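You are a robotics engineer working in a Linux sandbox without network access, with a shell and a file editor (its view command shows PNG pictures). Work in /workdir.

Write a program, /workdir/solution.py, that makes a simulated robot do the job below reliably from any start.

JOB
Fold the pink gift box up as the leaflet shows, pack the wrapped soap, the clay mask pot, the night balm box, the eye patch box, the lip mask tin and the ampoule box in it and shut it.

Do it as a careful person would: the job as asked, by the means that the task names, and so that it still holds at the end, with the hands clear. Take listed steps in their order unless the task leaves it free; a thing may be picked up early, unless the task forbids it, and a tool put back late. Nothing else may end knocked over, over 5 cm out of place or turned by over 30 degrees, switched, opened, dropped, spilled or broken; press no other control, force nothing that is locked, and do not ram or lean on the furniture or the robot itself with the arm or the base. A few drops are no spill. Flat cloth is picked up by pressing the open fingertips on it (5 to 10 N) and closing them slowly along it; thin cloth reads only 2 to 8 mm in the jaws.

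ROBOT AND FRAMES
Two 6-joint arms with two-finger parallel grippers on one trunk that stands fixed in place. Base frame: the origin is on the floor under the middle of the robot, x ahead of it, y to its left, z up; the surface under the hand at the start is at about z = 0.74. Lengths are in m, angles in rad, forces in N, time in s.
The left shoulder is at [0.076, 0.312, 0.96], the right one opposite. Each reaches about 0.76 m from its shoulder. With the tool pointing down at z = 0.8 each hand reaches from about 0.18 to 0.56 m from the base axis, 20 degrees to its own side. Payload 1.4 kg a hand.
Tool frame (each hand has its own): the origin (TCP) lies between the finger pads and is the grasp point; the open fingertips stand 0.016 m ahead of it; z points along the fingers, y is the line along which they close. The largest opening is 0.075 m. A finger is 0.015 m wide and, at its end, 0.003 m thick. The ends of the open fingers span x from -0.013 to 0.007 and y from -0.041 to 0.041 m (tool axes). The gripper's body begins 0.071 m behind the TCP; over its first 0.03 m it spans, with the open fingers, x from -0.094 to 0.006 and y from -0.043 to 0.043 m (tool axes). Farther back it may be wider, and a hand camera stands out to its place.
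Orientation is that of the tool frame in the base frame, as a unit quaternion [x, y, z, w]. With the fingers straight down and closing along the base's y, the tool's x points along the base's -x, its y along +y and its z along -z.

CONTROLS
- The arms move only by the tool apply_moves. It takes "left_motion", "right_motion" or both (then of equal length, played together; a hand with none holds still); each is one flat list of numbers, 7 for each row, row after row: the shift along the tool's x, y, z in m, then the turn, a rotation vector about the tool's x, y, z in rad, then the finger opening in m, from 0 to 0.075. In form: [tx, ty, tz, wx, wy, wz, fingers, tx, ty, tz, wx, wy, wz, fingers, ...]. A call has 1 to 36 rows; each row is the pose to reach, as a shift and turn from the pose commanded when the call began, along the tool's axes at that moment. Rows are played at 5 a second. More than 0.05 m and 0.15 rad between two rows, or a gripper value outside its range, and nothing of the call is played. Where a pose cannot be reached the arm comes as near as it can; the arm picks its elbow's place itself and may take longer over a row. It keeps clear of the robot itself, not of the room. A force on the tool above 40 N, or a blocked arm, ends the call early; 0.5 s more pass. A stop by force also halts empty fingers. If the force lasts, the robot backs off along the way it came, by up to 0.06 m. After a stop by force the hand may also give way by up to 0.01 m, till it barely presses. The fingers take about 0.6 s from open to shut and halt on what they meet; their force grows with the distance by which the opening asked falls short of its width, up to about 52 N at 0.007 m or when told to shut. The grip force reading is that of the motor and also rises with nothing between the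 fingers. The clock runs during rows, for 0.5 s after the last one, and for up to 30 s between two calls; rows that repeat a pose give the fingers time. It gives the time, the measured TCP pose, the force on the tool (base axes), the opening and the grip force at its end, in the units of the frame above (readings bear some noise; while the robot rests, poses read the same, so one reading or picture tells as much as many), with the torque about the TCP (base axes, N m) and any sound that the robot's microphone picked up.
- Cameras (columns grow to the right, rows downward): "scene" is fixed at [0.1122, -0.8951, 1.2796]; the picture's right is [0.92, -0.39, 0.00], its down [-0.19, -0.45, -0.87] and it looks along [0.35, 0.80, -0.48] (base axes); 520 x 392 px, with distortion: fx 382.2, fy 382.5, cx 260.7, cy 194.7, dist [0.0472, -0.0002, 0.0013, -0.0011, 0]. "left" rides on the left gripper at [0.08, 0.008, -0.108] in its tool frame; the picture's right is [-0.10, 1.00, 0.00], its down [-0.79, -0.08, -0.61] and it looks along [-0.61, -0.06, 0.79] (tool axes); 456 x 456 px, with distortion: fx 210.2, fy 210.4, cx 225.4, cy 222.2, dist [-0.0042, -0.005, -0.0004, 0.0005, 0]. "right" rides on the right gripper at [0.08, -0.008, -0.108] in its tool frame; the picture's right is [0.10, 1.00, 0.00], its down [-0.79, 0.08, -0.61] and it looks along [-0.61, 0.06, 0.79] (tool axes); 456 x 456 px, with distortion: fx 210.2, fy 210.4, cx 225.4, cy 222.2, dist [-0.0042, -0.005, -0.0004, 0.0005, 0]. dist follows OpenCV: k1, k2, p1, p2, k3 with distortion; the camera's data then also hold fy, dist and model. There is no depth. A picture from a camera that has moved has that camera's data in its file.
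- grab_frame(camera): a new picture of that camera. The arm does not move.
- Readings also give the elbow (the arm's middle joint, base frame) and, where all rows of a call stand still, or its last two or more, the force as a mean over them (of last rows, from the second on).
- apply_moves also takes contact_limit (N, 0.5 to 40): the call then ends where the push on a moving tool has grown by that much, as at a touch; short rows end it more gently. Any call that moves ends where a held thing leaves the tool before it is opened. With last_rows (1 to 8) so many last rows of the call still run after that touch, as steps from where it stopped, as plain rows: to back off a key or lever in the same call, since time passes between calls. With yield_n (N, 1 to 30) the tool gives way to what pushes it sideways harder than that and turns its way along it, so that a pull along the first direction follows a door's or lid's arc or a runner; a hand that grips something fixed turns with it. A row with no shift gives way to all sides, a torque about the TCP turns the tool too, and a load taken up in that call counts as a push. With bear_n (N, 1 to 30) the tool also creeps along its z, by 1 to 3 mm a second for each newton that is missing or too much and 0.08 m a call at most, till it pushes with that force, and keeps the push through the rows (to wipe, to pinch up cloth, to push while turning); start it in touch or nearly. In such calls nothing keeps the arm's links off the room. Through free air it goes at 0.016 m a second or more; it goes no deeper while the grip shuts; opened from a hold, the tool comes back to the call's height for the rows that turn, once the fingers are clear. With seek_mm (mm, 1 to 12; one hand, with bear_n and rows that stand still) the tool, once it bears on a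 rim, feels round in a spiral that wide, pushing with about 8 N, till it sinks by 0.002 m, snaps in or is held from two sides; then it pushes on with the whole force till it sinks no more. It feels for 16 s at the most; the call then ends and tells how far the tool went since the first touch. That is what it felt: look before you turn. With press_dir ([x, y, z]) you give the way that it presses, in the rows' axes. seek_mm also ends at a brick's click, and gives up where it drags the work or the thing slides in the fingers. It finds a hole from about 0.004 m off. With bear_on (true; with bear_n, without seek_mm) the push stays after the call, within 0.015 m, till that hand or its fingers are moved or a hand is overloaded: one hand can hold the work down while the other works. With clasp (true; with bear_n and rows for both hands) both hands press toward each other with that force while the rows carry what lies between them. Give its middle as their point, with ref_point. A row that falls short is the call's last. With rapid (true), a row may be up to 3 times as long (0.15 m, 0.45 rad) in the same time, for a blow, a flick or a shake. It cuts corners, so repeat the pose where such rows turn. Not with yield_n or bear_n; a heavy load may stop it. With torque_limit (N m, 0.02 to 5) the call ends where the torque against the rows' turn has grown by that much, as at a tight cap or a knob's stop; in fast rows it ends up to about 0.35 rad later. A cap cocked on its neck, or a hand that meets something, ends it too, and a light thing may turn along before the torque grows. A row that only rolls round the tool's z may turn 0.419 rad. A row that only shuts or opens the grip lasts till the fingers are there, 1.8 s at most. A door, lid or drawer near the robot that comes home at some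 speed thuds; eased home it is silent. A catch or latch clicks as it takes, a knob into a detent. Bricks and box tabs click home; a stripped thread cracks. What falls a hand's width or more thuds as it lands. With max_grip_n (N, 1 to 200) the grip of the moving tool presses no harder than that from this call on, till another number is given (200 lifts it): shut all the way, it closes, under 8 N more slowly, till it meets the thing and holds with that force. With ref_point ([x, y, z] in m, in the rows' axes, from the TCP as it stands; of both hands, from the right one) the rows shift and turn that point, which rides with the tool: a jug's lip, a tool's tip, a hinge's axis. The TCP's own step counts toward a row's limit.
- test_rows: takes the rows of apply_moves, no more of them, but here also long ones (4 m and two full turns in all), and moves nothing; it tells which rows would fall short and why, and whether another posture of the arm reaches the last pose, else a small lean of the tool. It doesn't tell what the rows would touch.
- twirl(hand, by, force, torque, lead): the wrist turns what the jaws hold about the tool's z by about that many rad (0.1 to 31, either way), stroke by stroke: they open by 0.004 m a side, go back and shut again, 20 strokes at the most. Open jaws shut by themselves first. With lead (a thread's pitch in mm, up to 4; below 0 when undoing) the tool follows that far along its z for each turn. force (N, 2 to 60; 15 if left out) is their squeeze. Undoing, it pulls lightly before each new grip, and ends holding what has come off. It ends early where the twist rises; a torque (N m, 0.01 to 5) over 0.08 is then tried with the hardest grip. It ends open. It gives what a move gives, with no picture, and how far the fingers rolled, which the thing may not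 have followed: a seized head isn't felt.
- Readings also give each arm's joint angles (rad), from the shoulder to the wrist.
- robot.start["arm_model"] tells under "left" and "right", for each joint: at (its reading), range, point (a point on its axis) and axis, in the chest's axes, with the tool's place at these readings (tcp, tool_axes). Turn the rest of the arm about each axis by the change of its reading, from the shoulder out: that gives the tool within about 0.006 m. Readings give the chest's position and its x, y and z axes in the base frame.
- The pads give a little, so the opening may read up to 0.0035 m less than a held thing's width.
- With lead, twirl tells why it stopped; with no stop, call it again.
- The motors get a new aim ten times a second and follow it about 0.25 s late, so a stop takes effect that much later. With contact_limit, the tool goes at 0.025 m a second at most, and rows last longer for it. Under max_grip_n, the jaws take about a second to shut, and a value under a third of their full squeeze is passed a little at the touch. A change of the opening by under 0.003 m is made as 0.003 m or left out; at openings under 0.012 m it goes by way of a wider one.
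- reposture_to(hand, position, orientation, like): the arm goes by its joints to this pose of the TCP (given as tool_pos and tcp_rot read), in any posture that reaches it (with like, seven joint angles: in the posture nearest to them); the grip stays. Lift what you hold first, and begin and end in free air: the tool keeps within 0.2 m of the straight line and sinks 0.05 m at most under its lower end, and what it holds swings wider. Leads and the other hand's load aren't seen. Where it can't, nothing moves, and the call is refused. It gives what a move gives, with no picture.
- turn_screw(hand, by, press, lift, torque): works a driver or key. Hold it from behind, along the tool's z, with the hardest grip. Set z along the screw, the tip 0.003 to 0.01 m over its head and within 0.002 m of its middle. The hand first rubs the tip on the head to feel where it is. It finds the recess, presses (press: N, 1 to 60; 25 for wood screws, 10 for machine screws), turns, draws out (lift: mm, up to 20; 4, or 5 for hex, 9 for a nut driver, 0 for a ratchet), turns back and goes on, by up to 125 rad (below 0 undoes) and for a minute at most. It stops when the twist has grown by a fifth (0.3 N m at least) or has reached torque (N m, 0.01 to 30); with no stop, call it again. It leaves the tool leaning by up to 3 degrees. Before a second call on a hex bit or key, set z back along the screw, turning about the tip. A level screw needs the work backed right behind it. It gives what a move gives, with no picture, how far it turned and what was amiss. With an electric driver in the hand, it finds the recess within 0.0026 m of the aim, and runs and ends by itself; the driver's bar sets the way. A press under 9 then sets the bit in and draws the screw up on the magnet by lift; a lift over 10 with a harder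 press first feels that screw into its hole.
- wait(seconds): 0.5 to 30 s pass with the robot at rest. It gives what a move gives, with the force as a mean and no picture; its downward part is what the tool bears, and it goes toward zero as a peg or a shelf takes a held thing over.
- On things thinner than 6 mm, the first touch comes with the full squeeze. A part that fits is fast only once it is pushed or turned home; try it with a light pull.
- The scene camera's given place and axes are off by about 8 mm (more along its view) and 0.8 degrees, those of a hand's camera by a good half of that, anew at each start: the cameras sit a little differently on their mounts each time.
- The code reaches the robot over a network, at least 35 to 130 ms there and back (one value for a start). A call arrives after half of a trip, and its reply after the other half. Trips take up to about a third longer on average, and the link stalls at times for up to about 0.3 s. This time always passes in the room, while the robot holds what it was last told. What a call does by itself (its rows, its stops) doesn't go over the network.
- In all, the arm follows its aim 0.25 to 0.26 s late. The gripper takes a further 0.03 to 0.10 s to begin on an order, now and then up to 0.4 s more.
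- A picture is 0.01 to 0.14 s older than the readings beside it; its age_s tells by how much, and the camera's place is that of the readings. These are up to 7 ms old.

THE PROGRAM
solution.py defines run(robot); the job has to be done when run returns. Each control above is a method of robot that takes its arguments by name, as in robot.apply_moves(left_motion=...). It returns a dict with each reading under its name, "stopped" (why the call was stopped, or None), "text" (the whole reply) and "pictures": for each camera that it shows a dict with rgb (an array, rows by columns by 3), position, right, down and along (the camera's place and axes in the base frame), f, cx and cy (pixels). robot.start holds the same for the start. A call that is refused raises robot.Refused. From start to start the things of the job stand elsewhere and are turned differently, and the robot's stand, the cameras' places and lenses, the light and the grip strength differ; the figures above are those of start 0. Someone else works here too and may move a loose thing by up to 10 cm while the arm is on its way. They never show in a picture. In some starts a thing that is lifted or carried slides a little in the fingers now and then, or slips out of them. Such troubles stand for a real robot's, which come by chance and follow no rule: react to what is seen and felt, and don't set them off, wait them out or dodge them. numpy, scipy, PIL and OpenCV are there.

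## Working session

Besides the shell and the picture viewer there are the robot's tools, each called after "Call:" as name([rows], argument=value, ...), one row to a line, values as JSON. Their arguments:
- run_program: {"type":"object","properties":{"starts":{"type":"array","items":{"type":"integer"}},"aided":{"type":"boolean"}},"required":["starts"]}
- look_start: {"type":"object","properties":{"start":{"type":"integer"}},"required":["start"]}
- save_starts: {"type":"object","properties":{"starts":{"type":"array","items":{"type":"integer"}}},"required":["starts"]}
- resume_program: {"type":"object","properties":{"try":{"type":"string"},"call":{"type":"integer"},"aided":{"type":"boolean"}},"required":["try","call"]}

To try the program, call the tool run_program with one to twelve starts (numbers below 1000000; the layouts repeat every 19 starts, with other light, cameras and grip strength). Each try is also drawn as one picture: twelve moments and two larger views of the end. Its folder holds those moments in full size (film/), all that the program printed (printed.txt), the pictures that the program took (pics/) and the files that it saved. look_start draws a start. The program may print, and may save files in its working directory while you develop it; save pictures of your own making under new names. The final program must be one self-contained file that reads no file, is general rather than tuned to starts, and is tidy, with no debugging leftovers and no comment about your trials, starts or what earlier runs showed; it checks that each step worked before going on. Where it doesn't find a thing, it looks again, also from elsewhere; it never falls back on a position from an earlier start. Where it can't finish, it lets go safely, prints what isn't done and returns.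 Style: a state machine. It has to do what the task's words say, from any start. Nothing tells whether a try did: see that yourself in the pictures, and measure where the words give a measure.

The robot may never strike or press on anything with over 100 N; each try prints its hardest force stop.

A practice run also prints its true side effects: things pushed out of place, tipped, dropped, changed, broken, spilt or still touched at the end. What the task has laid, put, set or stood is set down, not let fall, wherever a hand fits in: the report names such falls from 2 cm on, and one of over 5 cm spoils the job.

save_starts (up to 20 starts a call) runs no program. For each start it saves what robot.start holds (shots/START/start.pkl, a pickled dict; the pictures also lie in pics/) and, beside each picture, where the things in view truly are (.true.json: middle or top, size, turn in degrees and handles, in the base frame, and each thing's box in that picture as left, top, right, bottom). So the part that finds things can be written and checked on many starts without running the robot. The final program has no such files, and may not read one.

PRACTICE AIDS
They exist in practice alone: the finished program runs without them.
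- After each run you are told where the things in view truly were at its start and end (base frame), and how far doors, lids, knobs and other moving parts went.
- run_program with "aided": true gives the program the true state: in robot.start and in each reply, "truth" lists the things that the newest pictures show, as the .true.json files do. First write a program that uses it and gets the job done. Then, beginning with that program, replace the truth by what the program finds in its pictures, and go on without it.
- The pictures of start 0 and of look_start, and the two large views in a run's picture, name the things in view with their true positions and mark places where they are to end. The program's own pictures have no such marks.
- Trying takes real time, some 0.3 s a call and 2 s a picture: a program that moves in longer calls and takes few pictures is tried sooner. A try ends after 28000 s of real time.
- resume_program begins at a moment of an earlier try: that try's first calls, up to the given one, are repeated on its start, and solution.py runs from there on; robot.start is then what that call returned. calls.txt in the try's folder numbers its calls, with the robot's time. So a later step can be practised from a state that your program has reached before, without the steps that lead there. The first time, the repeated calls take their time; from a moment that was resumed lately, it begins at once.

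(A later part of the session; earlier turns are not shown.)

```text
truly, at the start (base frame, m): pink gift box middle [0.457, -0.307, 0.741], turned -175.0 degrees; wrapped soap middle [0.512, 0.141, 0.755], turned -94.0 degrees; pink gift box inside top [0.457, -0.308, 0.742], turned -175.0 degrees; clay mask pot middle [0.515, 0.051, 0.755], turned -77.0 degrees; night balm box middle [0.595, 0.053, 0.755], turned -95.0 degrees; eye patch box middle [0.432, 0.139, 0.754], turned -85.0 degrees; lip mask tin middle [0.435, 0.049, 0.753], turned -98.0 degrees; ampoule box middle [0.592, 0.143, 0.753], turned -86.0 degrees; pink gift box right front ear middle [0.328, -0.216, 0.741], turned to -0.0 degrees (shut 90.0, open 0.0); pink gift box inner wall middle [0.444, -0.15, 0.741], turned to -0.0 degrees (shut 90.0, open 0.0); pink gift box wall top middle [0.447, -0.178, 0.741], turned to -0.0 degrees (shut 90.0, open 0.0); pink gift box front wall middle [0.449, -0.206, 0.741], turned to -0.0 degrees (shut 90.0, open 0.0); pink gift box right side middle [0.336, -0.317, 0.741], turned to 0.0 degrees (shut 90.0, open 0.0); pink gift box left front ear middle [0.57, -0.196, 0.741], turned to -0.0 degrees (shut 90.0, open 0.0); pink gift box right back ear middle [0.344, -0.416, 0.741], turned to 0.0 degrees (shut 90.0, open 0.0); goods tray middle [0.513, 0.096, 0.747], turned -89.0 degrees
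truly, at the end (base frame, m): pink gift box middle [0.328, -0.103, 0.741], turned 177.0 degrees; pink gift box back wall middle [0.324, -0.179, 0.767], turned to 87.3 degrees (shut 90.0, open 0.0); pink gift box lid middle [0.328, -0.11, 0.801], turned to 86.3 degrees (shut 90.0, open 0.0); pink gift box right lid wing middle [0.236, -0.099, 0.781], turned to 91.0 degrees (shut 90.0, open 0.0); pink gift box right side middle [0.233, -0.098, 0.767], turned to 91.4 degrees (shut 90.0, open 0.0); pink gift box lid flap middle [0.332, -0.037, 0.787], turned to 91.9 degrees (shut 90.0, open 0.0); pink gift box wall top middle [0.332, -0.031, 0.793], turned to 87.6 degrees (shut 90.0, open 0.0); pink gift box front wall middle [0.332, -0.028, 0.767], turned to 89.5 degrees (shut 90.0, open 0.0); goods tray middle [0.504, 0.092, 0.747], turned -88.0 degrees
truly, parts that move: pink gift box right front ear turns from 90 (shut) to 0 (open) degrees: -0 at the start, -49.4 to 143.1 on the way, 89.6 at the end; pink gift box inner wall turns from 90 (shut) to 0 (open) degrees: -0 at the start, -0.2 to 156.4 on the way, 91.6 at the end; pink gift box wall top turns from 90 (shut) to 0 (open) degrees: -0 at the start, -1.9 to 89.5 on the way, 87.6 at the end; pink gift box front wall turns from 90 (shut) to 0 (open) degrees: -0 at the start, -1.3 to 90.8 on the way, 89.5 at the end; pink gift box right side turns from 90 (shut) to 0 (open) degrees: 0 at the start, 0 to 159.4 on the way, 91.4 at the end; pink gift box left front ear turns from 90 (shut) to 0 (open) degrees: -0 at the start, -30.2 to 141.5 on the way, 89.6 at the end; pink gift box right back ear turns from 90 (shut) to 0 (open) degrees: 0 at the start, -49.8 to 172 on the way, 89.5 at the end; pink gift box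 back wall turns from 90 (shut) to 0 (open) degrees: -0 at the start, -0.6 to 90.5 on the way, 87.3 at the end

start 27: the program ran to its end; ended at 2016 s after 1360 calls; force stops 1, the hardest at 42 N; side effects: none; picture: runs/078_start27/film.png
truly, at the start (base frame, m): pink gift box middle [0.49, -0.119, 0.741], turned 157.0 degrees; wrapped soap middle [0.626, 0.322, 0.755], turned -97.0 degrees; pink gift box inside top [0.49, -0.12, 0.742], turned 157.0 degrees; clay mask pot middle [0.624, 0.232, 0.755], turned -80.0 degrees; night balm box middle [0.704, 0.23, 0.755], turned -98.0 degrees; eye patch box middle [0.546, 0.324, 0.754], turned -88.0 degrees; lip mask tin middle [0.544, 0.234, 0.753], turned -101.0 degrees; ampoule box middle [0.706, 0.32, 0.753], turned -89.0 degrees; pink gift box right side middle [0.378, -0.072, 0.741], turned to -0.0 degrees (shut 90.0, open 0.0); pink gift box right back ear middle [0.34, -0.165, 0.741], turned to 0.0 degrees (shut 90.0, open 0.0); pink gift box right front ear middle [0.417, 0.021, 0.741], turned to -0.0 degrees (shut 90.0, open 0.0); pink gift box right lid wing middle [0.309, -0.261, 0.741], turned to 0.0 degrees (shut 90.0, open 0.0); pink gift box back wall middle [0.452, -0.212, 0.741], turned to -0.0 degrees (shut 90.0, open 0.0); pink gift box front wall middle [0.529, -0.026, 0.741], turned to -0.0 degrees (shut 90.0, open 0.0); pink gift box wall top middle [0.54, 0.0, 0.741], turned to 0.0 degrees (shut 90.0, open 0.0); pink gift box lid middle [0.414, -0.302, 0.741], turned to -0.0 degrees (shut 90.0, open 0.0)
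truly, at the end (base frame, m): pink gift box middle [0.484, 0.112, 0.741], turned 163.0 degrees; wrapped soap middle [0.421, 0.099, 0.753], turned 74.0 degrees; clay mask pot middle [0.439, 0.151, 0.753], turned -65.0 degrees; pink gift box right lid wing middle [0.393, 0.127, 0.828], turned to 93.7 degrees (shut 90.0, open 0.0); pink gift box right side middle [0.393, 0.14, 0.767], turned to 91.4 degrees (shut 90.0, open 0.0); pink gift box lid flap middle [0.497, 0.156, 0.888], turned to 42.9 degrees (shut 90.0, open 0.0); pink gift box wall top middle [0.505, 0.182, 0.793], turned to 86.0 degrees (shut 90.0, open 0.0); pink gift box front wall middle [0.506, 0.184, 0.767], turned to 89.5 degrees (shut 90.0, open 0.0); pink gift box inner wall middle [0.504, 0.179, 0.768], turned to 93.2 degrees (shut 90.0, open 0.0); pink gift box lid middle [0.475, 0.085, 0.841], turned to 55.1 degrees (shut 90.0, open 0.0); pink gift box right back ear middle [0.398, 0.063, 0.766], turned to 90.2 degrees (shut 90.0, open 0.0); goods tray middle [0.631, 0.278, 0.747], turned -92.0 degrees; pink gift box back wall middle [0.461, 0.038, 0.767], turned to 82.3 degrees (shut 90.0, open 0.0)
truly, parts that move: pink gift box right side turns from 90 (shut) to 0 (open) degrees: -0 at the start, -0 to 158 on the way, 91.4 at the end; pink gift box right back ear turns from 90 (shut) to 0 (open) degrees: 0 at the start, -43.9 to 172 on the way, 90.2 at the end; pink gift box right front ear turns from 90 (shut) to 0 (open) degrees: -0 at the start, -43.5 to 142.5 on the way, 89.6 at the end; pink gift box right lid wing turns from 90 (shut) to 0 (open) degrees: 0 at the start, 0 to 172 on the way, 93.7 at the end; pink gift box back wall turns from 90 (shut) to 0 (open) degrees: -0 at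 the start, -2.4 to 90.5 on the way, 82.3 at the end; pink gift box front wall turns from 90 (shut) to 0 (open) degrees: -0 at the start, -2.3 to 90.8 on the way, 89.5 at the end; pink gift box wall top turns from 90 (shut) to 0 (open) degrees: 0 at the start, -2 to 88.3 on the way, 86 at the end; pink gift box lid turns from 90 (shut) to 0 (open) degrees: -0 at the start, -1.1 to 87.7 on the way, 55.1 at the end

start 30: the program ran to its end; ended at 2302 s after 1446 calls; force stops 2, the hardest at 44 N; side effects: none; picture: runs/078_start30/film.png
truly, at the start (base frame, m): pink gift box middle [0.401, -0.216, 0.741], turned -167.0 degrees; wrapped soap middle [0.509, 0.158, 0.755], turned -96.0 degrees; pink gift box inside top [0.401, -0.217, 0.742], turned -167.0 degrees; clay mask pot middle [0.508, 0.068, 0.755], turned -79.0 degrees; night balm box middle [0.588, 0.067, 0.755], turned -97.0 degrees; eye patch box middle [0.429, 0.159, 0.754], turned -87.0 degrees; lip mask tin middle [0.428, 0.069, 0.753], turned -100.0 degrees; ampoule box middle [0.589, 0.157, 0.753], turned -88.0 degrees; pink gift box right front ear middle [0.26, -0.144, 0.741], turned to -0.0 degrees (shut 90.0, open 0.0); pink gift box front wall middle [0.379, -0.118, 0.741], turned to -0.0 degrees (shut 90.0, open 0.0); pink gift box wall top middle [0.373, -0.09, 0.741], turned to -0.0 degrees (shut 90.0, open 0.0); pink gift box inner wall middle [0.366, -0.063, 0.741], turned to 0.0 degrees (shut 90.0, open 0.0); pink gift box right side middle [0.282, -0.243, 0.741], turned to 0.0 degrees (shut 90.0, open 0.0); pink gift box left front ear middle [0.497, -0.09, 0.741], turned to -0.0 degrees (shut 90.0, open 0.0); pink gift box right back ear middle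 [0.304, -0.34, 0.741], turned to 0.0 degrees (shut 90.0, open 0.0); pink gift box left side middle [0.52, -0.189, 0.741], turned to 0.0 degrees (shut 90.0, open 0.0)
truly, at the end (base frame, m): pink gift box middle [0.424, -0.149, 0.741], turned 164.0 degrees; wrapped soap middle [0.509, 0.158, 0.755], turned -96.0 degrees; pink gift box inside top [0.424, -0.15, 0.742], turned 164.0 degrees; clay mask pot middle [0.508, 0.068, 0.755], turned -79.0 degrees; night balm box middle [0.588, 0.067, 0.755], turned -97.0 degrees; eye patch box middle [0.429, 0.159, 0.754], turned -87.0 degrees; lip mask tin middle [0.428, 0.069, 0.753], turned -100.0 degrees; ampoule box middle [0.589, 0.157, 0.753], turned -88.0 degrees; pink gift box left back ear middle [0.469, -0.237, 0.766], turned to 91.7 degrees (shut 90.0, open 0.0); pink gift box left lid wing middle [0.462, -0.349, 0.812], turned to 89.1 degrees (shut 90.0, open 0.0); pink gift box left side middle [0.516, -0.176, 0.767], turned to 91.4 degrees (shut 90.0, open 0.0); pink gift box back wall middle [0.396, -0.243, 0.752], turned to 25.0 degrees (shut 90.0, open 0.0); pink gift box lid middle [0.371, -0.328, 0.792], turned to -0.8 degrees (shut 90.0, open 0.0); goods tray middle [0.509, 0.113, 0.747], turned -91.0 degrees; pink gift box right back ear middle [0.34, -0.196, 0.766], turned to 96.9 degrees (shut 90.0, open 0.0); pink gift box wall top middle [0.445, -0.079, 0.793], turned to 86.1 degrees (shut 90.0, open 0.0)
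truly, parts that move: pink gift box right front ear turns from 90 (shut) to 0 (open) degrees: -0 at the start, -44.2 to 142.5 on the way, 89.6 at the end; pink gift box front wall turns from 90 (shut) to 0 (open) degrees: -0 at the start, -1.1 to 91.1 on the way, 89.5 at the end; pink gift box wall top turns from 90 (shut) to 0 (open) degrees: -0 at the start, -0.9 to 88 on the way, 86.1 at the end; pink gift box inner wall turns from 90 (shut) to 0 (open) degrees: 0 at the start, -0.2 to 156.5 on the way, 93.1 at the end; pink gift box right side turns from 90 (shut) to 0 (open) degrees: 0 at the start, 0 to 158.1 on the way, 91.5 at the end; pink gift box left front ear turns from 90 (shut) to 0 (open) degrees: -0 at the start, -21.2 to 144.9 on the way, 89.6 at the end; pink gift box right back ear turns from 90 (shut) to 0 (open) degrees: 0 at the start, -44.7 to 172 on the way, 96.9 at the end; pink gift box left side turns from 90 (shut) to 0 (open) degrees: 0 at the start, 0 to 150.4 on the way, 91.4 at the end

start 31: the program ran to its end; ended at 1348 s after 866 calls; force stops 0; side effects: none; picture: runs/078_start31/film.png
truly, at the start (base frame, m): pink gift box middle [0.396, -0.145, 0.741], turned 174.0 degrees; wrapped soap middle [0.52, 0.223, 0.755], turned -95.0 degrees; pink gift box inside top [0.396, -0.146, 0.742], turned 174.0 degrees; clay mask pot middle [0.52, 0.133, 0.755], turned -78.0 degrees; night balm box middle [0.6, 0.133, 0.755], turned -96.0 degrees; eye patch box middle [0.44, 0.223, 0.754], turned -86.0 degrees; lip mask tin middle [0.44, 0.133, 0.753], turned -99.0 degrees; ampoule box middle [0.6, 0.223, 0.753], turned -87.0 degrees; pink gift box right front ear middle [0.285, -0.032, 0.741], turned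 to -0.0 degrees (shut 90.0, open 0.0); pink gift box right side middle [0.274, -0.133, 0.741], turned to 0.0 degrees (shut 90.0, open 0.0); pink gift box front wall middle [0.406, -0.045, 0.741], turned to -0.0 degrees (shut 90.0, open 0.0); pink gift box wall top middle [0.409, -0.017, 0.741], turned to -0.0 degrees (shut 90.0, open 0.0); pink gift box right back ear middle [0.264, -0.232, 0.741], turned to 0.0 degrees (shut 90.0, open 0.0); pink gift box inner wall middle [0.412, 0.011, 0.741], turned to -0.0 degrees (shut 90.0, open 0.0); goods tray middle [0.52, 0.178, 0.747], turned -90.0 degrees; pink gift box back wall middle [0.385, -0.245, 0.741], turned to -0.0 degrees (shut 90.0, open 0.0)
truly, at the end (base frame, m): pink gift box middle [0.412, -0.017, 0.741], turned 166.0 degrees; pink gift box back wall middle [0.393, -0.09, 0.767], turned to 87.8 degrees (shut 90.0, open 0.0); goods tray middle [0.529, 0.18, 0.747], turned -88.0 degrees; pink gift box wall top middle [0.43, 0.054, 0.793], turned to 87.0 degrees (shut 90.0, open 0.0); pink gift box front wall middle [0.43, 0.056, 0.767], turned to 89.5 degrees (shut 90.0, open 0.0); pink gift box inner wall middle [0.429, 0.051, 0.768], turned to 92.6 degrees (shut 90.0, open 0.0); pink gift box lid flap middle [0.428, 0.048, 0.765], turned to 84.8 degrees (shut 90.0, open 0.0); pink gift box lid middle [0.41, -0.022, 0.79], turned to 94.6 degrees (shut 90.0, open 0.0); pink gift box right side middle [0.319, 0.007, 0.767], turned to 90.3 degrees (shut 90.0, open 0.0); pink gift box right lid wing middle [0.323, 0.003, 0.77], turned to 94.3 degrees (shut 90.0, open 0.0)
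truly, parts that move: pink gift box right front ear turns from 90 (shut) to 0 (open) degrees: -0 at the start, -43.3 to 143.7 on the way, 89.6 at the end; pink gift box right side turns from 90 (shut) to 0 (open) degrees: 0 at the start, 0 to 158.1 on the way, 90.3 at the end; pink gift box front wall turns from 90 (shut) to 0 (open) degrees: -0 at the start, -1.3 to 90.8 on the way, 89.5 at the end; pink gift box wall top turns from 90 (shut) to 0 (open) degrees: -0 at the start, -1.3 to 88.7 on the way, 87 at the end; pink gift box right back ear turns from 90 (shut) to 0 (open) degrees: 0 at the start, -43.8 to 172 on the way, 89.5 at the end; pink gift box inner wall turns from 90 (shut) to 0 (open) degrees: -0 at the start, -0 to 156.4 on the way, 92.6 at the end; pink gift box back wall turns from 90 (shut) to 0 (open) degrees: -0 at the start, -0.8 to 90.5 on the way, 87.8 at the end; pink gift box left side turns from 90 (shut) to 0 (open) degrees: 0 at the start, 0 to 156.6 on the way, 89.6 at the end

start 33: the program ran to its end; ended at 1400 s after 920 calls; force stops 0; side effects: none; picture: runs/078_start33/film.png
truly, at the start (base frame, m): pink gift box middle [0.397, -0.091, 0.741], turned -179.0 degrees; wrapped soap middle [0.524, 0.278, 0.755], turned -104.0 degrees; pink gift box inside top [0.397, -0.092, 0.742], turned -179.0 degrees; clay mask pot middle [0.51, 0.189, 0.755], turned -87.0 degrees; night balm box middle [0.589, 0.177, 0.755], turned -105.0 degrees; eye patch box middle [0.445, 0.29, 0.754], turned -95.0 degrees; lip mask tin middle [0.431, 0.201, 0.753], turned -108.0 degrees; ampoule box middle [0.603, 0.266, 0.753], turned -96.0 degrees; pink gift box right side middle [0.275, -0.094, 0.741], turned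 to 0.0 degrees (shut 90.0, open 0.0); pink gift box right front ear middle [0.273, 0.008, 0.741], turned to -0.0 degrees (shut 90.0, open 0.0); pink gift box right back ear middle [0.277, -0.193, 0.741], turned to 0.0 degrees (shut 90.0, open 0.0); pink gift box front wall middle [0.395, 0.01, 0.741], turned to -0.0 degrees (shut 90.0, open 0.0); pink gift box inner wall middle [0.393, 0.066, 0.741], turned to -0.0 degrees (shut 90.0, open 0.0); pink gift box wall top middle [0.394, 0.038, 0.741], turned to -0.0 degrees (shut 90.0, open 0.0); pink gift box back wall middle [0.399, -0.191, 0.741], turned to -0.0 degrees (shut 90.0, open 0.0); goods tray middle [0.517, 0.233, 0.747], turned -99.0 degrees
truly, at the end (base frame, m): pink gift box middle [0.415, 0.056, 0.741], turned 167.0 degrees; pink gift box wall top middle [0.431, 0.126, 0.793], turned to 94.0 degrees (shut 90.0, open 0.0); pink gift box front wall middle [0.432, 0.129, 0.767], turned to 89.5 degrees (shut 90.0, open 0.0); pink gift box inner wall middle [0.431, 0.124, 0.767], turned to 85.3 degrees (shut 90.0, open 0.0); pink gift box right side middle [0.322, 0.077, 0.767], turned to 90.5 degrees (shut 90.0, open 0.0); goods tray middle [0.517, 0.233, 0.747], turned -99.0 degrees; pink gift box lid flap middle [0.43, 0.12, 0.765], turned to 85.1 degrees (shut 90.0, open 0.0); pink gift box right lid wing middle [0.324, 0.074, 0.77], turned to 88.4 degrees (shut 90.0, open 0.0); pink gift box lid middle [0.414, 0.05, 0.79], turned to 94.7 degrees (shut 90.0, open 0.0); pink gift box back wall middle [0.399, -0.018, 0.767], turned to 87.8 degrees (shut 90.0, open 0.0)
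truly, parts that move: pink gift box right side turns from 90 (shut) to 0 (open) degrees: 0 at the start, 0 to 159.4 on the way, 90.5 at the end; pink gift box right front ear turns from 90 (shut) to 0 (open) degrees: -0 at the start, -48.6 to 143.7 on the way, 89.6 at the end; pink gift box right back ear turns from 90 (shut) to 0 (open) degrees: 0 at the start, -49 to 172 on the way, 89.5 at the end; pink gift box front wall turns from 90 (shut) to 0 (open) degrees: -0 at the start, -1.6 to 90.6 on the way, 89.5 at the end; pink gift box inner wall turns from 90 (shut) to 0 (open) degrees: -0 at the start, -0.3 to 156.5 on the way, 85.3 at the end; pink gift box wall top turns from 90 (shut) to 0 (open) degrees: -0 at the start, -1.9 to 96.1 on the way, 94 at the end; pink gift box back wall turns from 90 (shut) to 0 (open) degrees: -0 at the start, -1.7 to 90.6 on the way, 87.8 at the end; pink gift box left side turns from 90 (shut) to 0 (open) degrees: 0 at the start, 0 to 157.1 on the way, 89.6 at the end

start 34: the program ran to its end; ended at 1608 s after 1049 calls; force stops 1, the hardest at 43 N; side effects: none; picture: runs/078_start34/film.png
truly, at the start (base frame, m): pink gift box middle [0.496, -0.226, 0.741], turned 176.0 degrees; wrapped soap middle [0.625, 0.176, 0.755], turned -103.0 degrees; pink gift box inside top [0.496, -0.227, 0.742], turned 176.0 degrees; clay mask pot middle [0.614, 0.087, 0.755], turned -86.0 degrees; night balm box middle [0.693, 0.076, 0.755], turned -104.0 degrees; eye patch box middle [0.546, 0.186, 0.754], turned -94.0 degrees; lip mask tin middle [0.534, 0.097, 0.753], turned -107.0 degrees; ampoule box middle [0.705, 0.165, 0.753], turned -95.0 degrees; pink gift box right front ear middle [0.382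, -0.116, 0.741], turned to -0.0 degrees (shut 90.0, open 0.0); pink gift box right side middle [0.375, -0.217, 0.741], turned to 0.0 degrees (shut 90.0, open 0.0); pink gift box right back ear middle [0.368, -0.317, 0.741], turned to 0.0 degrees (shut 90.0, open 0.0); pink gift box front wall middle [0.504, -0.126, 0.741], turned to -0.0 degrees (shut 90.0, open 0.0); pink gift box wall top middle [0.506, -0.097, 0.741], turned to -0.0 degrees (shut 90.0, open 0.0); pink gift box inner wall middle [0.508, -0.07, 0.741], turned to -0.0 degrees (shut 90.0, open 0.0); pink gift box back wall middle [0.489, -0.327, 0.741], turned to -0.0 degrees (shut 90.0, open 0.0); pink gift box right lid wing middle [0.369, -0.418, 0.741], turned to 0.0 degrees (shut 90.0, open 0.0)
truly, at the end (base frame, m): pink gift box middle [0.432, -0.112, 0.741], turned -177.0 degrees; pink gift box back wall middle [0.436, -0.188, 0.767], turned to 87.8 degrees (shut 90.0, open 0.0); pink gift box right lid wing middle [0.34, -0.12, 0.77], turned to 92.3 degrees (shut 90.0, open 0.0); pink gift box right side middle [0.336, -0.118, 0.767], turned to 91.3 degrees (shut 90.0, open 0.0); pink gift box lid middle [0.432, -0.118, 0.79], turned to 94.7 degrees (shut 90.0, open 0.0); pink gift box wall top middle [0.427, -0.04, 0.793], turned to 94.1 degrees (shut 90.0, open 0.0); pink gift box lid flap middle [0.428, -0.046, 0.765], turned to 85.0 degrees (shut 90.0, open 0.0); pink gift box inner wall middle [0.428, -0.043, 0.767], turned to 85.3 degrees (shut 90.0, open 0.0); pink gift box front wall middle [0.427, -0.038, 0.767], turned to 89.5 degrees (shut 90.0, open 0.0); pink gift box left side middle [0.528, -0.107, 0.767], turned to 89.6 degrees (shut 90.0, open 0.0)
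truly, parts that move: pink gift box right front ear turns from 90 (shut) to 0 (open) degrees: -0 at the start, -49.8 to 143.7 on the way, 89.6 at the end; pink gift box right side turns from 90 (shut) to 0 (open) degrees: 0 at the start, 0 to 159.7 on the way, 91.3 at the end; pink gift box right back ear turns from 90 (shut) to 0 (open) degrees: 0 at the start, -50.2 to 172 on the way, 89.5 at the end; pink gift box front wall turns from 90 (shut) to 0 (open) degrees: -0 at the start, -2.2 to 91.1 on the way, 89.5 at the end; pink gift box wall top turns from 90 (shut) to 0 (open) degrees: -0 at the start, -0.1 to 96.5 on the way, 94.1 at the end; pink gift box inner wall turns from 90 (shut) to 0 (open) degrees: -0 at the start, -0.1 to 156.4 on the way, 85.3 at the end; pink gift box back wall turns from 90 (shut) to 0 (open) degrees: -0 at the start, -1.1 to 90.5 on the way, 87.8 at the end; pink gift box right lid wing turns from 90 (shut) to 0 (open) degrees: 0 at the start, 0 to 172 on the way, 92.3 at the end

start 35: the program ran to its end; ended at 1520 s after 936 calls; force stops 0; side effects: none; picture: runs/078_start35/film.png
truly, at the start (base frame, m): pink gift box middle [0.386, -0.267, 0.741], turned 159.0 degrees; wrapped soap middle [0.506, 0.116, 0.755], turned -90.0 degrees; pink gift box inside top [0.386, -0.268, 0.742], turned 159.0 degrees; clay mask pot middle [0.513, 0.026, 0.755], turned -73.0 degrees; night balm box middle [0.593, 0.032, 0.755], turned -91.0 degrees; eye patch box middle [0.426, 0.109, 0.754], turned -81.0 degrees; lip mask tin middle [0.434, 0.019, 0.753], turned -94.0 degrees; ampoule box middle [0.586, 0.122, 0.753], turned -82.0 degrees; pink gift box right front ear middle [0.309, -0.129, 0.741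], turned to -0.0 degrees (shut 90.0, open 0.0); pink gift box right side middle [0.272, -0.223, 0.741], turned to -0.0 degrees (shut 90.0, open 0.0); pink gift box front wall middle [0.422, -0.173, 0.741], turned to -0.0 degrees (shut 90.0, open 0.0); pink gift box wall top middle [0.432, -0.147, 0.741], turned to -0.0 degrees (shut 90.0, open 0.0); pink gift box inner wall middle [0.442, -0.121, 0.741], turned to -0.0 degrees (shut 90.0, open 0.0); pink gift box right back ear middle [0.237, -0.317, 0.741], turned to 0.0 degrees (shut 90.0, open 0.0); goods tray middle [0.51, 0.071, 0.747], turned -85.0 degrees; pink gift box back wall middle [0.35, -0.361, 0.741], turned to -0.0 degrees (shut 90.0, open 0.0)
truly, at the end (base frame, m): pink gift box middle [0.412, -0.129, 0.741], turned -168.0 degrees; pink gift box right back ear middle [0.359, -0.214, 0.767], turned to 89.6 degrees (shut 90.0, open 0.0); pink gift box right lid wing middle [0.322, -0.151, 0.77], turned to 89.3 degrees (shut 90.0, open 0.0); pink gift box right side middle [0.318, -0.149, 0.767], turned to 89.6 degrees (shut 90.0, open 0.0); pink gift box back wall middle [0.427, -0.204, 0.767], turned to 87.8 degrees (shut 90.0, open 0.0); pink gift box lid middle [0.413, -0.135, 0.79], turned to 94.7 degrees (shut 90.0, open 0.0); pink gift box wall top middle [0.397, -0.058, 0.793], turned to 86.2 degrees (shut 90.0, open 0.0); pink gift box lid flap middle [0.398, -0.065, 0.765], turned to 85.1 degrees (shut 90.0, open 0.0); pink gift box inner wall middle [0.398, -0.061, 0.768], turned to 93.1 degrees (shut 90.0, open 0.0); pink gift box front wall middle [0.397, -0.056, 0.767], turned to 89.5 degrees (shut 90.0, open 0.0); pink gift box left side middle [0.505, -0.11, 0.767], turned to 91.4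 degrees (shut 90.0, open 0.0); goods tray middle [0.51, 0.07, 0.747], turned -85.0 degrees
truly, parts that move: pink gift box right front ear turns from 90 (shut) to 0 (open) degrees: -0 at the start, -43.5 to 142.7 on the way, 89.6 at the end; pink gift box right side turns from 90 (shut) to 0 (open) degrees: -0 at the start, -0 to 158 on the way, 89.6 at the end; pink gift box front wall turns from 90 (shut) to 0 (open) degrees: -0 at the start, -1.7 to 90.9 on the way, 89.5 at the end; pink gift box wall top turns from 90 (shut) to 0 (open) degrees: -0 at the start, -1.5 to 88.1 on the way, 86.2 at the end; pink gift box inner wall turns from 90 (shut) to 0 (open) degrees: -0 at the start, -0.4 to 156.5 on the way, 93.1 at the end; pink gift box right back ear turns from 90 (shut) to 0 (open) degrees: 0 at the start, -43.9 to 172 on the way, 89.6 at the end; pink gift box back wall turns from 90 (shut) to 0 (open) degrees: -0 at the start, -1.7 to 90.5 on the way, 87.8 at the end; pink gift box left side turns from 90 (shut) to 0 (open) degrees: -0 at the start, -0 to 148.7 on the way, 91.4 at the end

start 36: the program ran to its end; ended at 1327 s after 872 calls; force stops 1, the hardest at 44 N; side effects: none; picture: runs/078_start36/film.png
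truly, at the start (base frame, m): pink gift box middle [0.413, -0.183, 0.741], turned 180.0 degrees; wrapped soap middle [0.522, 0.223, 0.755], turned -92.0 degrees; pink gift box inside top [0.413, -0.184, 0.742], turned 180.0 degrees; clay mask pot middle [0.528, 0.133, 0.755], turned -75.0 degrees; night balm box middle [0.608, 0.138, 0.755], turned -93.0 degrees; eye patch box middle [0.442, 0.218, 0.754], turned -83.0 degrees; lip mask tin middle [0.448, 0.128, 0.753], turned -96.0 degrees; ampoule box middle [0.602, 0.228, 0.753], turned -84.0 degrees; pink gift box right front ear middle [0.291, -0.081, 0.741], turned to -0.0 degrees (shut 90.0, open 0.0); pink gift box right side middle [0.291, -0.182, 0.741], turned to 0.0 degrees (shut 90.0, open 0.0); pink gift box wall top middle [0.413, -0.053, 0.741], turned to -0.0 degrees (shut 90.0, open 0.0); pink gift box front wall middle [0.413, -0.082, 0.741], turned to -0.0 degrees (shut 90.0, open 0.0); pink gift box inner wall middle [0.413, -0.025, 0.741], turned to 0.0 degrees (shut 90.0, open 0.0); pink gift box right back ear middle [0.291, -0.282, 0.741], turned to 0.0 degrees (shut 90.0, open 0.0); pink gift box back wall middle [0.413, -0.283, 0.741], turned to -0.0 degrees (shut 90.0, open 0.0); pink gift box left front ear middle [0.535, -0.081, 0.741], turned to -0.0 degrees (shut 90.0, open 0.0)
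truly, at the end (base frame, m): pink gift box middle [0.368, -0.039, 0.741], turned 174.0 degrees; clay mask pot middle [0.313, 0.0, 0.753], turned -21.0 degrees; night balm box middle [0.425, -0.01, 0.753], turned 174.0 degrees; lip mask tin middle [0.368, -0.007, 0.751], turned -87.0 degrees; pink gift box back wall middle [0.36, -0.114, 0.767], turned to 87.8 degrees (shut 90.0, open 0.0); pink gift box lid middle [0.367, -0.044, 0.79], turned to 94.5 degrees (shut 90.0, open 0.0); goods tray middle [0.525, 0.178, 0.747], turned -87.0 degrees; pink gift box right lid wing middle [0.277, -0.032, 0.77], turned to 93.3 degrees (shut 90.0, open 0.0); pink gift box wall top middle [0.376, 0.033, 0.793], turned to 91.4 degrees (shut 90.0, open 0.0); pink gift box right side middle [0.273, -0.029, 0.767], turned to 90.9 degrees (shut 90.0, open 0.0); pink gift box front wall middle [0.376, 0.036, 0.767], turned to 89.5 degrees (shut 90.0, open 0.0); pink gift box inner wall middle [0.375, 0.031, 0.767], turned to 89.1 degrees (shut 90.0, open 0.0); pink gift box lid flap middle [0.375, 0.028, 0.765], turned to 83.8 degrees (shut 90.0, open 0.0); pink gift box left side middle [0.463, -0.049, 0.767], turned to 89.5 degrees (shut 90.0, open 0.0)
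truly, parts that move: pink gift box right front ear turns from 90 (shut) to 0 (open) degrees: -0 at the start, -36.3 to 143.5 on the way, 89.6 at the end; pink gift box right side turns from 90 (shut) to 0 (open) degrees: 0 at the start, 0 to 156.1 on the way, 90.9 at the end; pink gift box wall top turns from 90 (shut) to 0 (open) degrees: -0 at the start, -0.2 to 93.3 on the way, 91.4 at the end; pink gift box front wall turns from 90 (shut) to 0 (open) degrees: -0 at the start, -1.9 to 92.8 on the way, 89.5 at the end; pink gift box inner wall turns from 90 (shut) to 0 (open) degrees: 0 at the start, 0 to 156.5 on the way, 89.1 at the end; pink gift box right back ear turns from 90 (shut) to 0 (open) degrees: 0 at the start, -36.6 to 172 on the way, 89.5 at the end; pink gift box back wall turns from 90 (shut) to 0 (open) degrees: -0 at the start, -0.9 to 90.5 on the way, 87.8 at the end; pink gift box left front ear turns from 90 (shut) to 0 (open) degrees: -0 at the start, -28.9 to 144.5 on the way, 89.6 at the end

start 37: the program ran to its end; ended at 1461 s after 936 calls; force stops 0; side effects: none; picture: runs/078_start37/film.png
truly, at the start (base frame, m): pink gift box middle [0.317, -0.258, 0.741], turned -176.0 degrees; wrapped soap middle [0.478, 0.129, 0.755], turned -105.0 degrees; pink gift box inside top [0.317, -0.26, 0.742], turned -176.0 degrees; clay mask pot middle [0.462, 0.04, 0.755], turned -88.0 degrees; night balm box middle [0.541, 0.027, 0.755], turned -106.0 degrees; eye patch box middle [0.399, 0.143, 0.754], turned -96.0 degrees; lip mask tin middle [0.384, 0.054, 0.753], turned -109.0 degrees; ampoule box middle [0.557, 0.115, 0.753], turned -97.0 degrees; pink gift box inner wall middle [0.307, -0.102, 0.741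], turned to -0.0 degrees (shut 90.0, open 0.0); pink gift box wall top middle [0.309, -0.129, 0.741], turned to -0.0 degrees (shut 90.0, open 0.0); pink gift box front wall middle [0.311, -0.158, 0.741], turned to -0.0 degrees (shut 90.0, open 0.0); pink gift box right front ear middle [0.189, -0.165, 0.741], turned to -0.0 degrees (shut 90.0, open 0.0); pink gift box left front ear middle [0.432, -0.149, 0.741], turned to -0.0 degrees (shut 90.0, open 0.0); pink gift box right side middle [0.195, -0.266, 0.741], turned to -0.0 degrees (shut 90.0, open 0.0); pink gift box left side middle [0.439, -0.251, 0.741], turned to 0.0 degrees (shut 90.0, open 0.0); pink gift box back wall middle [0.324, -0.359, 0.741], turned to -0.0 degrees (shut 90.0, open 0.0)
truly, at the end (base frame, m): pink gift box middle [0.363, -0.086, 0.741], turned 172.0 degrees; pink gift box back wall middle [0.353, -0.161, 0.767], turned to 87.8 degrees (shut 90.0, open 0.0); pink gift box lid middle [0.362, -0.092, 0.79], turned to 94.7 degrees (shut 90.0, open 0.0); pink gift box right lid wing middle [0.271, -0.077, 0.77], turned to 92.3 degrees (shut 90.0, open 0.0); pink gift box right side middle [0.267, -0.073, 0.767], turned to 89.6 degrees (shut 90.0, open 0.0); pink gift box left side middle [0.457, -0.099, 0.767], turned to 91.2 degrees (shut 90.0, open 0.0); pink gift box wall top middle [0.372, -0.014, 0.793], turned to 86.7 degrees (shut 90.0, open 0.0); goods tray middle [0.472, 0.086, 0.747], turned -100.0 degrees; pink gift box lid flap middle [0.371, -0.021, 0.765], turned to 85.2 degrees (shut 90.0, open 0.0); pink gift box inner wall middle [0.372, -0.017, 0.768], turned to 92.5 degrees (shut 90.0, open 0.0); pink gift box front wall middle [0.373, -0.012, 0.767], turned to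 89.5 degrees (shut 90.0, open 0.0)
truly, parts that move: pink gift box inner wall turns from 90 (shut) to 0 (open) degrees: -0 at the start, -0.2 to 156.4 on the way, 92.5 at the end; pink gift box wall top turns from 90 (shut) to 0 (open) degrees: -0 at the start, -1.5 to 88.7 on the way, 86.7 at the end; pink gift box front wall turns from 90 (shut) to 0 (open) degrees: -0 at the start, -2.3 to 90.9 on the way, 89.5 at the end; pink gift box right front ear turns from 90 (shut) to 0 (open) degrees: -0 at the start, -50 to 142.2 on the way, 89.6 at the end; pink gift box left front ear turns from 90 (shut) to 0 (open) degrees: -0 at the start, -21.2 to 145.1 on the way, 89.6 at the end; pink gift box right side turns from 90 (shut) to 0 (open) degrees: -0 at the start, -0 to 159.5 on the way, 89.6 at the end; pink gift box left side turns from 90 (shut) to 0 (open) degrees: 0 at the start, 0 to 150.4 on the way, 91.2 at the end; pink gift box back wall turns from 90 (shut) to 0 (open) degrees: -0 at the start, -1.2 to 90.5 on the way, 87.8 at the end
```

```bash
cd /workdir; cp -r dev bak_078; cat dev/seq.sh; dev/seq.sh 078 | cut -c1-900
```

```text
#!/bin/bash
# seq.sh RUN : one line per start: strokes with the true outcome
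python3 - "$1" <<'PY'
import sys,glob,re
for d in sorted(glob.glob('/workdir/runs/'+sys.argv[1]+'*')):
    o=[];cur=None
    for l in open(d+'/log.txt'):
        w=l.split()
        if len(w)<2 or not w[0].startswith('#'): continue
        if w[1]=='STROKE':
            m=re.match(r"\S+ STROKE (\w+) \[(.*?)\]",l); names=[''.join(x[0] for x in n.split()) if ' ' in n else n for n in re.findall(r"'(.*?)'",m[2])]
            if cur is None: cur=(m[1],names); o.append(m[1][:3]+':'+names[0][:4])
        elif w[1]=='LOOK' and cur:
            v=[re.search(r' '+n+r' (\S+)',l) for n in cur[1]]; o[-1]+='='+','.join(x[1].split('/')[-1].strip('?') if x else '0' for x in v)+('!' if w[2]=='BAD' else ''); cur=None
        elif w[1]=='SLIDE': o.append('>')
        elif w[1]=='TURN' and w[3]=='0': o.append(f'|{w[0]} {w[4]}')
        elif w[1]=='PRINT': o.append('<'+w[0]+' '+l.split(': ',1)[-1].strip()[:42]+'>')
        elif w[1] in('CRASH','END','NOROOM'): o.append(' '.join(w[:3]))
        elif w[1]=='SOUND': o.append('~'+w[2][:5])
    r=[]
    for x in o:
        if r and r[-1][0]==x: r[-1][1]+=1
        else: r.append([x,1])
    print(d.split('/')[-1],' '.join(x+(f'*{n}' if n>1 else '') for x,n in r))
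PY
078_start21 |#0 t=0 |#10 t=10 >*5 #92 NOROOM 128s <#92 there is no room for the next stroke> >*2 Cla:near=10 Cla:near=25 > Sco:near=87 > Cla:far=12 Cla:far=27 Sco:far=88 |#283 t=366 For:nfe=78 For:ffe=81 For:nbe=79 Squ:nbe=92 For:fbe=79 Squ:fbe=93 |#436 t=649 Cla:inne=26 Sco:inne=90 > Lif:fron=28,66 > Tuc:fron ~click=90,89,90 |#607 t=918 Cla:nw=12 Cla:nw=32 > Pin:nw=69 Cla:nw=86 Cla:fw=24 Cla:nw=96 > Pin:fw <#751 the right hand was stopped: out of reach>=70 Cla:fw=77 Cla:fw=94 Cla:flap=30 Pin:flap=53 |#842 t=1237 Hoi:back=25,0 |#869 t=1283 >*2 |#1021 t=1519 Shu:back=60,52 Shu:back=82,54*2 Shu:back=88,95! <#1170 #1170 PRINT The box is packed and shut.>
078_start22 |#0 t=0 |#10 t=10 Cla:near=23 Sco:near=90 Cla:far=12 Cla:far=28 Sco:far=87 |#129 t=181 > For:nfe=78 > For:ffe=80 For:nbe=78 Squ:nbe=93 For:fbe=80 Squ:fbe=93 |#299 t=506 Cla:inne=23 > Sco:inne=89 >*2 Lif:fron=27,68 > Tuc:fron ~click=90,94,86! |#487 t=797 > Cla:nw=25 > Pin:nw=70 Cla:nw=94 > Cla:fw=22 Pin:fw=70 Cla:fw=94 Cla:flap=31 Pin:flap=54 |#660 t=1047 > Hoi:back=27,-1 |#698 t=1111 |#859 t=1355 Shu:back=88,95! <#906 #906 PRINT The box is packed and shut.>
078_start23 |#0 t=0 |#10 t=10 > Cla:near=24 Sco:near=89 Cla:far=20 Sco:far=86 |#124 t=179 > For:nfe=80 > For:ffe=80 For:nbe=78 Squ:nbe=91 For:fbe=80 Squ:fbe=80 Squ:fbe=94 |#322 t=549 Cla:inne=24 Sco:inne=90 > Lif:fron=27,68 > Tuc:fron ~click=90,88,91 |#478 t=814 > Cla:nw=12 Cla:nw=30 Pin:nw=63 Cla:nw=73 > Cla:nw=74 > Cla:nw=89 Cla:fw=12 > Pin:fw=40 Pin:fw=69 Cla:fw=94 > Cla:flap=30 Pin:flap=54 |#738 t=1200 > Hoi:back=25,0! |#773 t=1270 |#938 t=1545 > Shu:back=83,57 Shu:back=88,95! <#1035 #1035 PRINT The box is packed and shut.>
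078_start26 |#0 t=0 |#10 t=11 > Cla:near=19 Sco:near=90 > Cla:far=9 Cla:far <#115 the right hand was stopped: stopped in row>=10 Cla:far=27 Sco:far=88 |#181 t=256 > For:nfe=79 > For:ffe=78 For:nbe=79 Squ:nbe=93 > For:fbe=81 Squ:fbe=94 |#368 t=620 Cla:inne=24 > Sco:inne=90 Lif:fron=27,68 > Tuc:fron ~click=90,88,91! |#532 t=861 Cla:nw=3 Cla:nw=29 Pin:nw=64 Cla:nw=92 Cla:fw=28 > Pin:fw=71 Cla:fw=94 Cla:flap=28 Pin:flap=54 |#696 t=1107 > Hoi:back=26,0 |#733 t=1180 > <#1014 the right hand was stopped: out of reach> <#1071 the ampoule box can't be brought to the bo> <#1084 the ampoule box can't be brought to the bo> <#1095 the ampoule box can't be brought to the bo> <#1105 the ampoule box can't be brought to the bo> <#1116 the ampoule box can't be brought to the bo> <#1127 the ampoule box can't be brought to the bo> <#1138 the ampoule box can't be brought to the bo> <#1149 the ampoule box can'
078_start27 |#0 t=0 |#10 t=11 >*3 Cla:near=16 Sco:near=90 > Cla:far=18 Sco:far=87 |#158 t=231 For:nfe=78 For:ffe=78 For:nbe=79 Squ:nbe=93 > For:fbe=79 Squ:fbe=94 |#318 t=541 Cla:inne=24 Sco:inne=90 > Lif:fron=28,67 > Tuc:fron=49,29,84 Tuc:fron ~click=90,87,92 |#588 t=919 > Cla:nw=7 Cla:nw=24 > Pin:nw=64 Cla:nw=82 Cla:nw=95 Cla:fw=20 > Pin:fw=71 Cla:fw=94 > Cla:flap=30 Pin:flap=54 |#817 t=1243 > Hoi:back=24,-1 |#858 t=1316 > |#1039 t=1597 > Shu:back=82,54 Shu:back=86,76! Shu:back=82,54! Shu:back=86,76! Shu:back=82,55! Shu:back=86,76! Shu:back <#1360 shut the lid.>
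078_start30 |#0 t=0 |#10 t=10 Cla:near=20 Sco:near=90 Cla:far=14 > Sco:far=87 |#119 t=186 > For:nfe=78 > For:ffe=80 For:nbe=79 Squ:nbe=93 Squ:nbe=98 > For:fbe=81 Squ:fbe=93 |#326 t=577 Cla:inne <#340 the right hand was stopped: stopped in row>=23 Sco:inne=90 > Lif:fron=31,62 >*2 Tuc:fron ~click=90,87,93 |#510 t=855 Cla:nw=23 Pin:nw <#540 the right hand was stopped: out of reach>=64 Cla:nw=65 Cla:nw=66 > Cla:nw=66 > Cla:nw=66 > Cla:nw=66 > Cla:nw=66 > Cla:nw=67 > Cla:nw=68 > Cla:nw=68 > Cla:nw=69 > Cla:nw=69 > Cla:nw=73 > Cla:nw=75 > Cla:nw=76 > Cla:nw=78 > Cla:nw=94 Cla:fw <#1011 the right hand was stopped: stopped in row>=0 Cla:fw=18 Pin:fw=68 Cla:fw=68*3 > Cla:fw=68 > Cla:fw=68 > Cla:fw=68 > Cla:fw=69 > Cla:fw=73 > Cla:fw=73 > Cla:fw=75 > Cla:fw=89 Cla:flap=26 Pin:flap=54 |#1410 t=2230 Hoi:back=25,0 |#1437 t=2277 #1446 END Enough('time')
078_start31 |#0 t=0 |#10 t=11 > Cla:near=21 Sco:near=89 > Cla:far=20 Sco:far=89 |#127 t=178 > For:nfe=78 > For:ffe=78 For:nbe=79 Squ:nbe=93 > For:fbe=80 Squ:fbe=95 |#299 t=504 Cla:inne=24 Sco:inne=90 > Lif:fron=28,75 > Tuc:fron ~click=90,87,92 |#462 t=751 Cla:nw=30 > Pin:nw=70 Cla:nw=85 Cla:fw=16 Cla:nw=95 > Pin:fw=70 Cla:fw=95 Cla:flap=29 Pin:flap=54 |#640 t=1017 Hoi:back=24,0 |#666 t=1059 |#786 t=1234 Shu:back=58,52 Shu:back=88,95! <#866 #866 PRINT The box is packed and shut.>
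078_start33 |#0 t=0 |#10 t=12 > Cla:near=23 Sco:near=90 > Cla:far=18 Sco:far=90 |#128 t=192 > For:nfe=79 > For:ffe=77 For:nbe=79 Squ:nbe=93 For:fbe=79 Squ:fbe=95 |#296 t=490 Cla:inne=21 Sco:inne=90 Lif:fron=28,67 > Tuc:fron ~click=90,94,85! |#446 t=704 > Cla:nw=25 Pin:nw=69 Cla:nw=79 Cla:nw=88 Cla:fw=31 Pin:fw=71 Cla:fw=94 Cla:flap=32 Pin:flap=53 |#615 t=949 Hoi:back=27,-1 |#641 t=993 > |#790 t=1224 Shu:back=82,54 Shu:back=82,55 Shu:back=88,95! <#920 #920 PRINT The box is packed and shut.>
078_start34 |#0 t=0 |#10 t=10 > Cla:near=15 Sco:near=91 > Cla:far=17 Sco:far=88 |#133 t=185 For:nfe=79 For:ffe=80 For:nbe=78 Squ:nbe=94 > For:fbe=80 Squ:fbe=94 |#302 t=498 Cla:inne=22 Sco:inne=90 > Lif:fron=25,68 > Tuc:fron ~click=90,95,84 |#462 t=735 > Cla:nw=0 Cla:nw=19 Cla:nw=29 > Pin:nw=63 Cla:nw=68 Cla:nw=84 Cla:nw=95 > Cla:fw=10 Cla:fw=33 Pin:fw=70 Cla:fw=94 Cla:flap=30 Pin:flap=54 |#727 t=1095 Hoi:back=23,0 |#755 t=1140 <#880 the right hand was stopped: stopped in row> <#955 the night balm box can't be brought to the> |#1004 t=1536 Shu:back=88,95! <#1049 #1049 PRINT The box is packed and shut.>
078_start35 |#0 t=0 |#10 t=8 > Cla:near=22 Sco:near=90 Cla:far=18 Sco:far=86 |#117 t=175 > For:nfe=78 > For:ffe=79 For:nbe=79 Squ:nbe=93 > For:fbe=80 Squ:fbe=80 Squ:fbe=93 |#330 t=570 Cla:inne=0 Cla:inne=25 > Sco:inne=90 > Lif:fron=26,71 > Tuc:fron ~click=90,86,93 |#519 t=869 Cla:nw=19 Cla:nw=30 > Pin:nw=69 Cla:nw=95 > Cla:fw=27 Pin:fw=71 Cla:fw=95 Cla:flap=31 Pin:flap=53 |#699 t=1124 > Hoi:back=24,-1 |#736 t=1193 |#891 t=1449 Shu:back=88,95! <#936 #936 PRINT The box is packed and shut.>
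078_start36 |#0 t=0 |#10 t=11 Cla:near=24 Sco:near=87 > Cla:far=23 Sco:far=88 |#115 t=157 > For:nfe=79! > For:ffe=79 For:nbe=79 Squ:nbe=93 > For:fbe=81 Squ:fbe=93 |#291 t=484 Cla:inne=23 Sco:inne=90 > Lif:fron=27,61 > Tuc:fron ~click=90,92,87 |#464 t=738 > Cla:nw=31 > Pin:nw=70 Cla:nw=94 Cla:fw=29 Pin:fw=70 Cla:fw=88 Cla:flap=32 Cla:fw <#624 the right hand was stopped: stopped in row>=88 Pin:flap=54 |#653 t=988 Hoi:back=24,-1! |#680 t=1034 > |#819 t=1239 > Shu:back=88,94! <#872 #872 PRINT The box is packed and shut.>
078_start37 |#0 t=0 |#10 t=10 > Cla:near=19 > Sco:near=90 Cla:far=21 > Sco:far=87 |#152 t=214 > For:nfe=78 > For:ffe=80 For:nbe=79 Squ:nbe=93 > For:fbe=79 Squ:fbe=93 |#347 t=578 Cla:inne=22 > Sco:inne=90 Lif:fron=25,70 > Tuc:fron ~click=90,87,92 |#525 t=850 Cla:nw=0 Cla:nw=24 > Pin:nw=70 Cla:nw=93 > Cla:fw=28 Pin:fw=70 Cla:fw=95 Cla:flap=31 Pin:flap=54 |#699 t=1092 > Hoi:back=28,0! |#735 t=1156 |#885 t=1383 Shu:back=88,95! <#936 #936 PRINT The box is packed and shut.>
```

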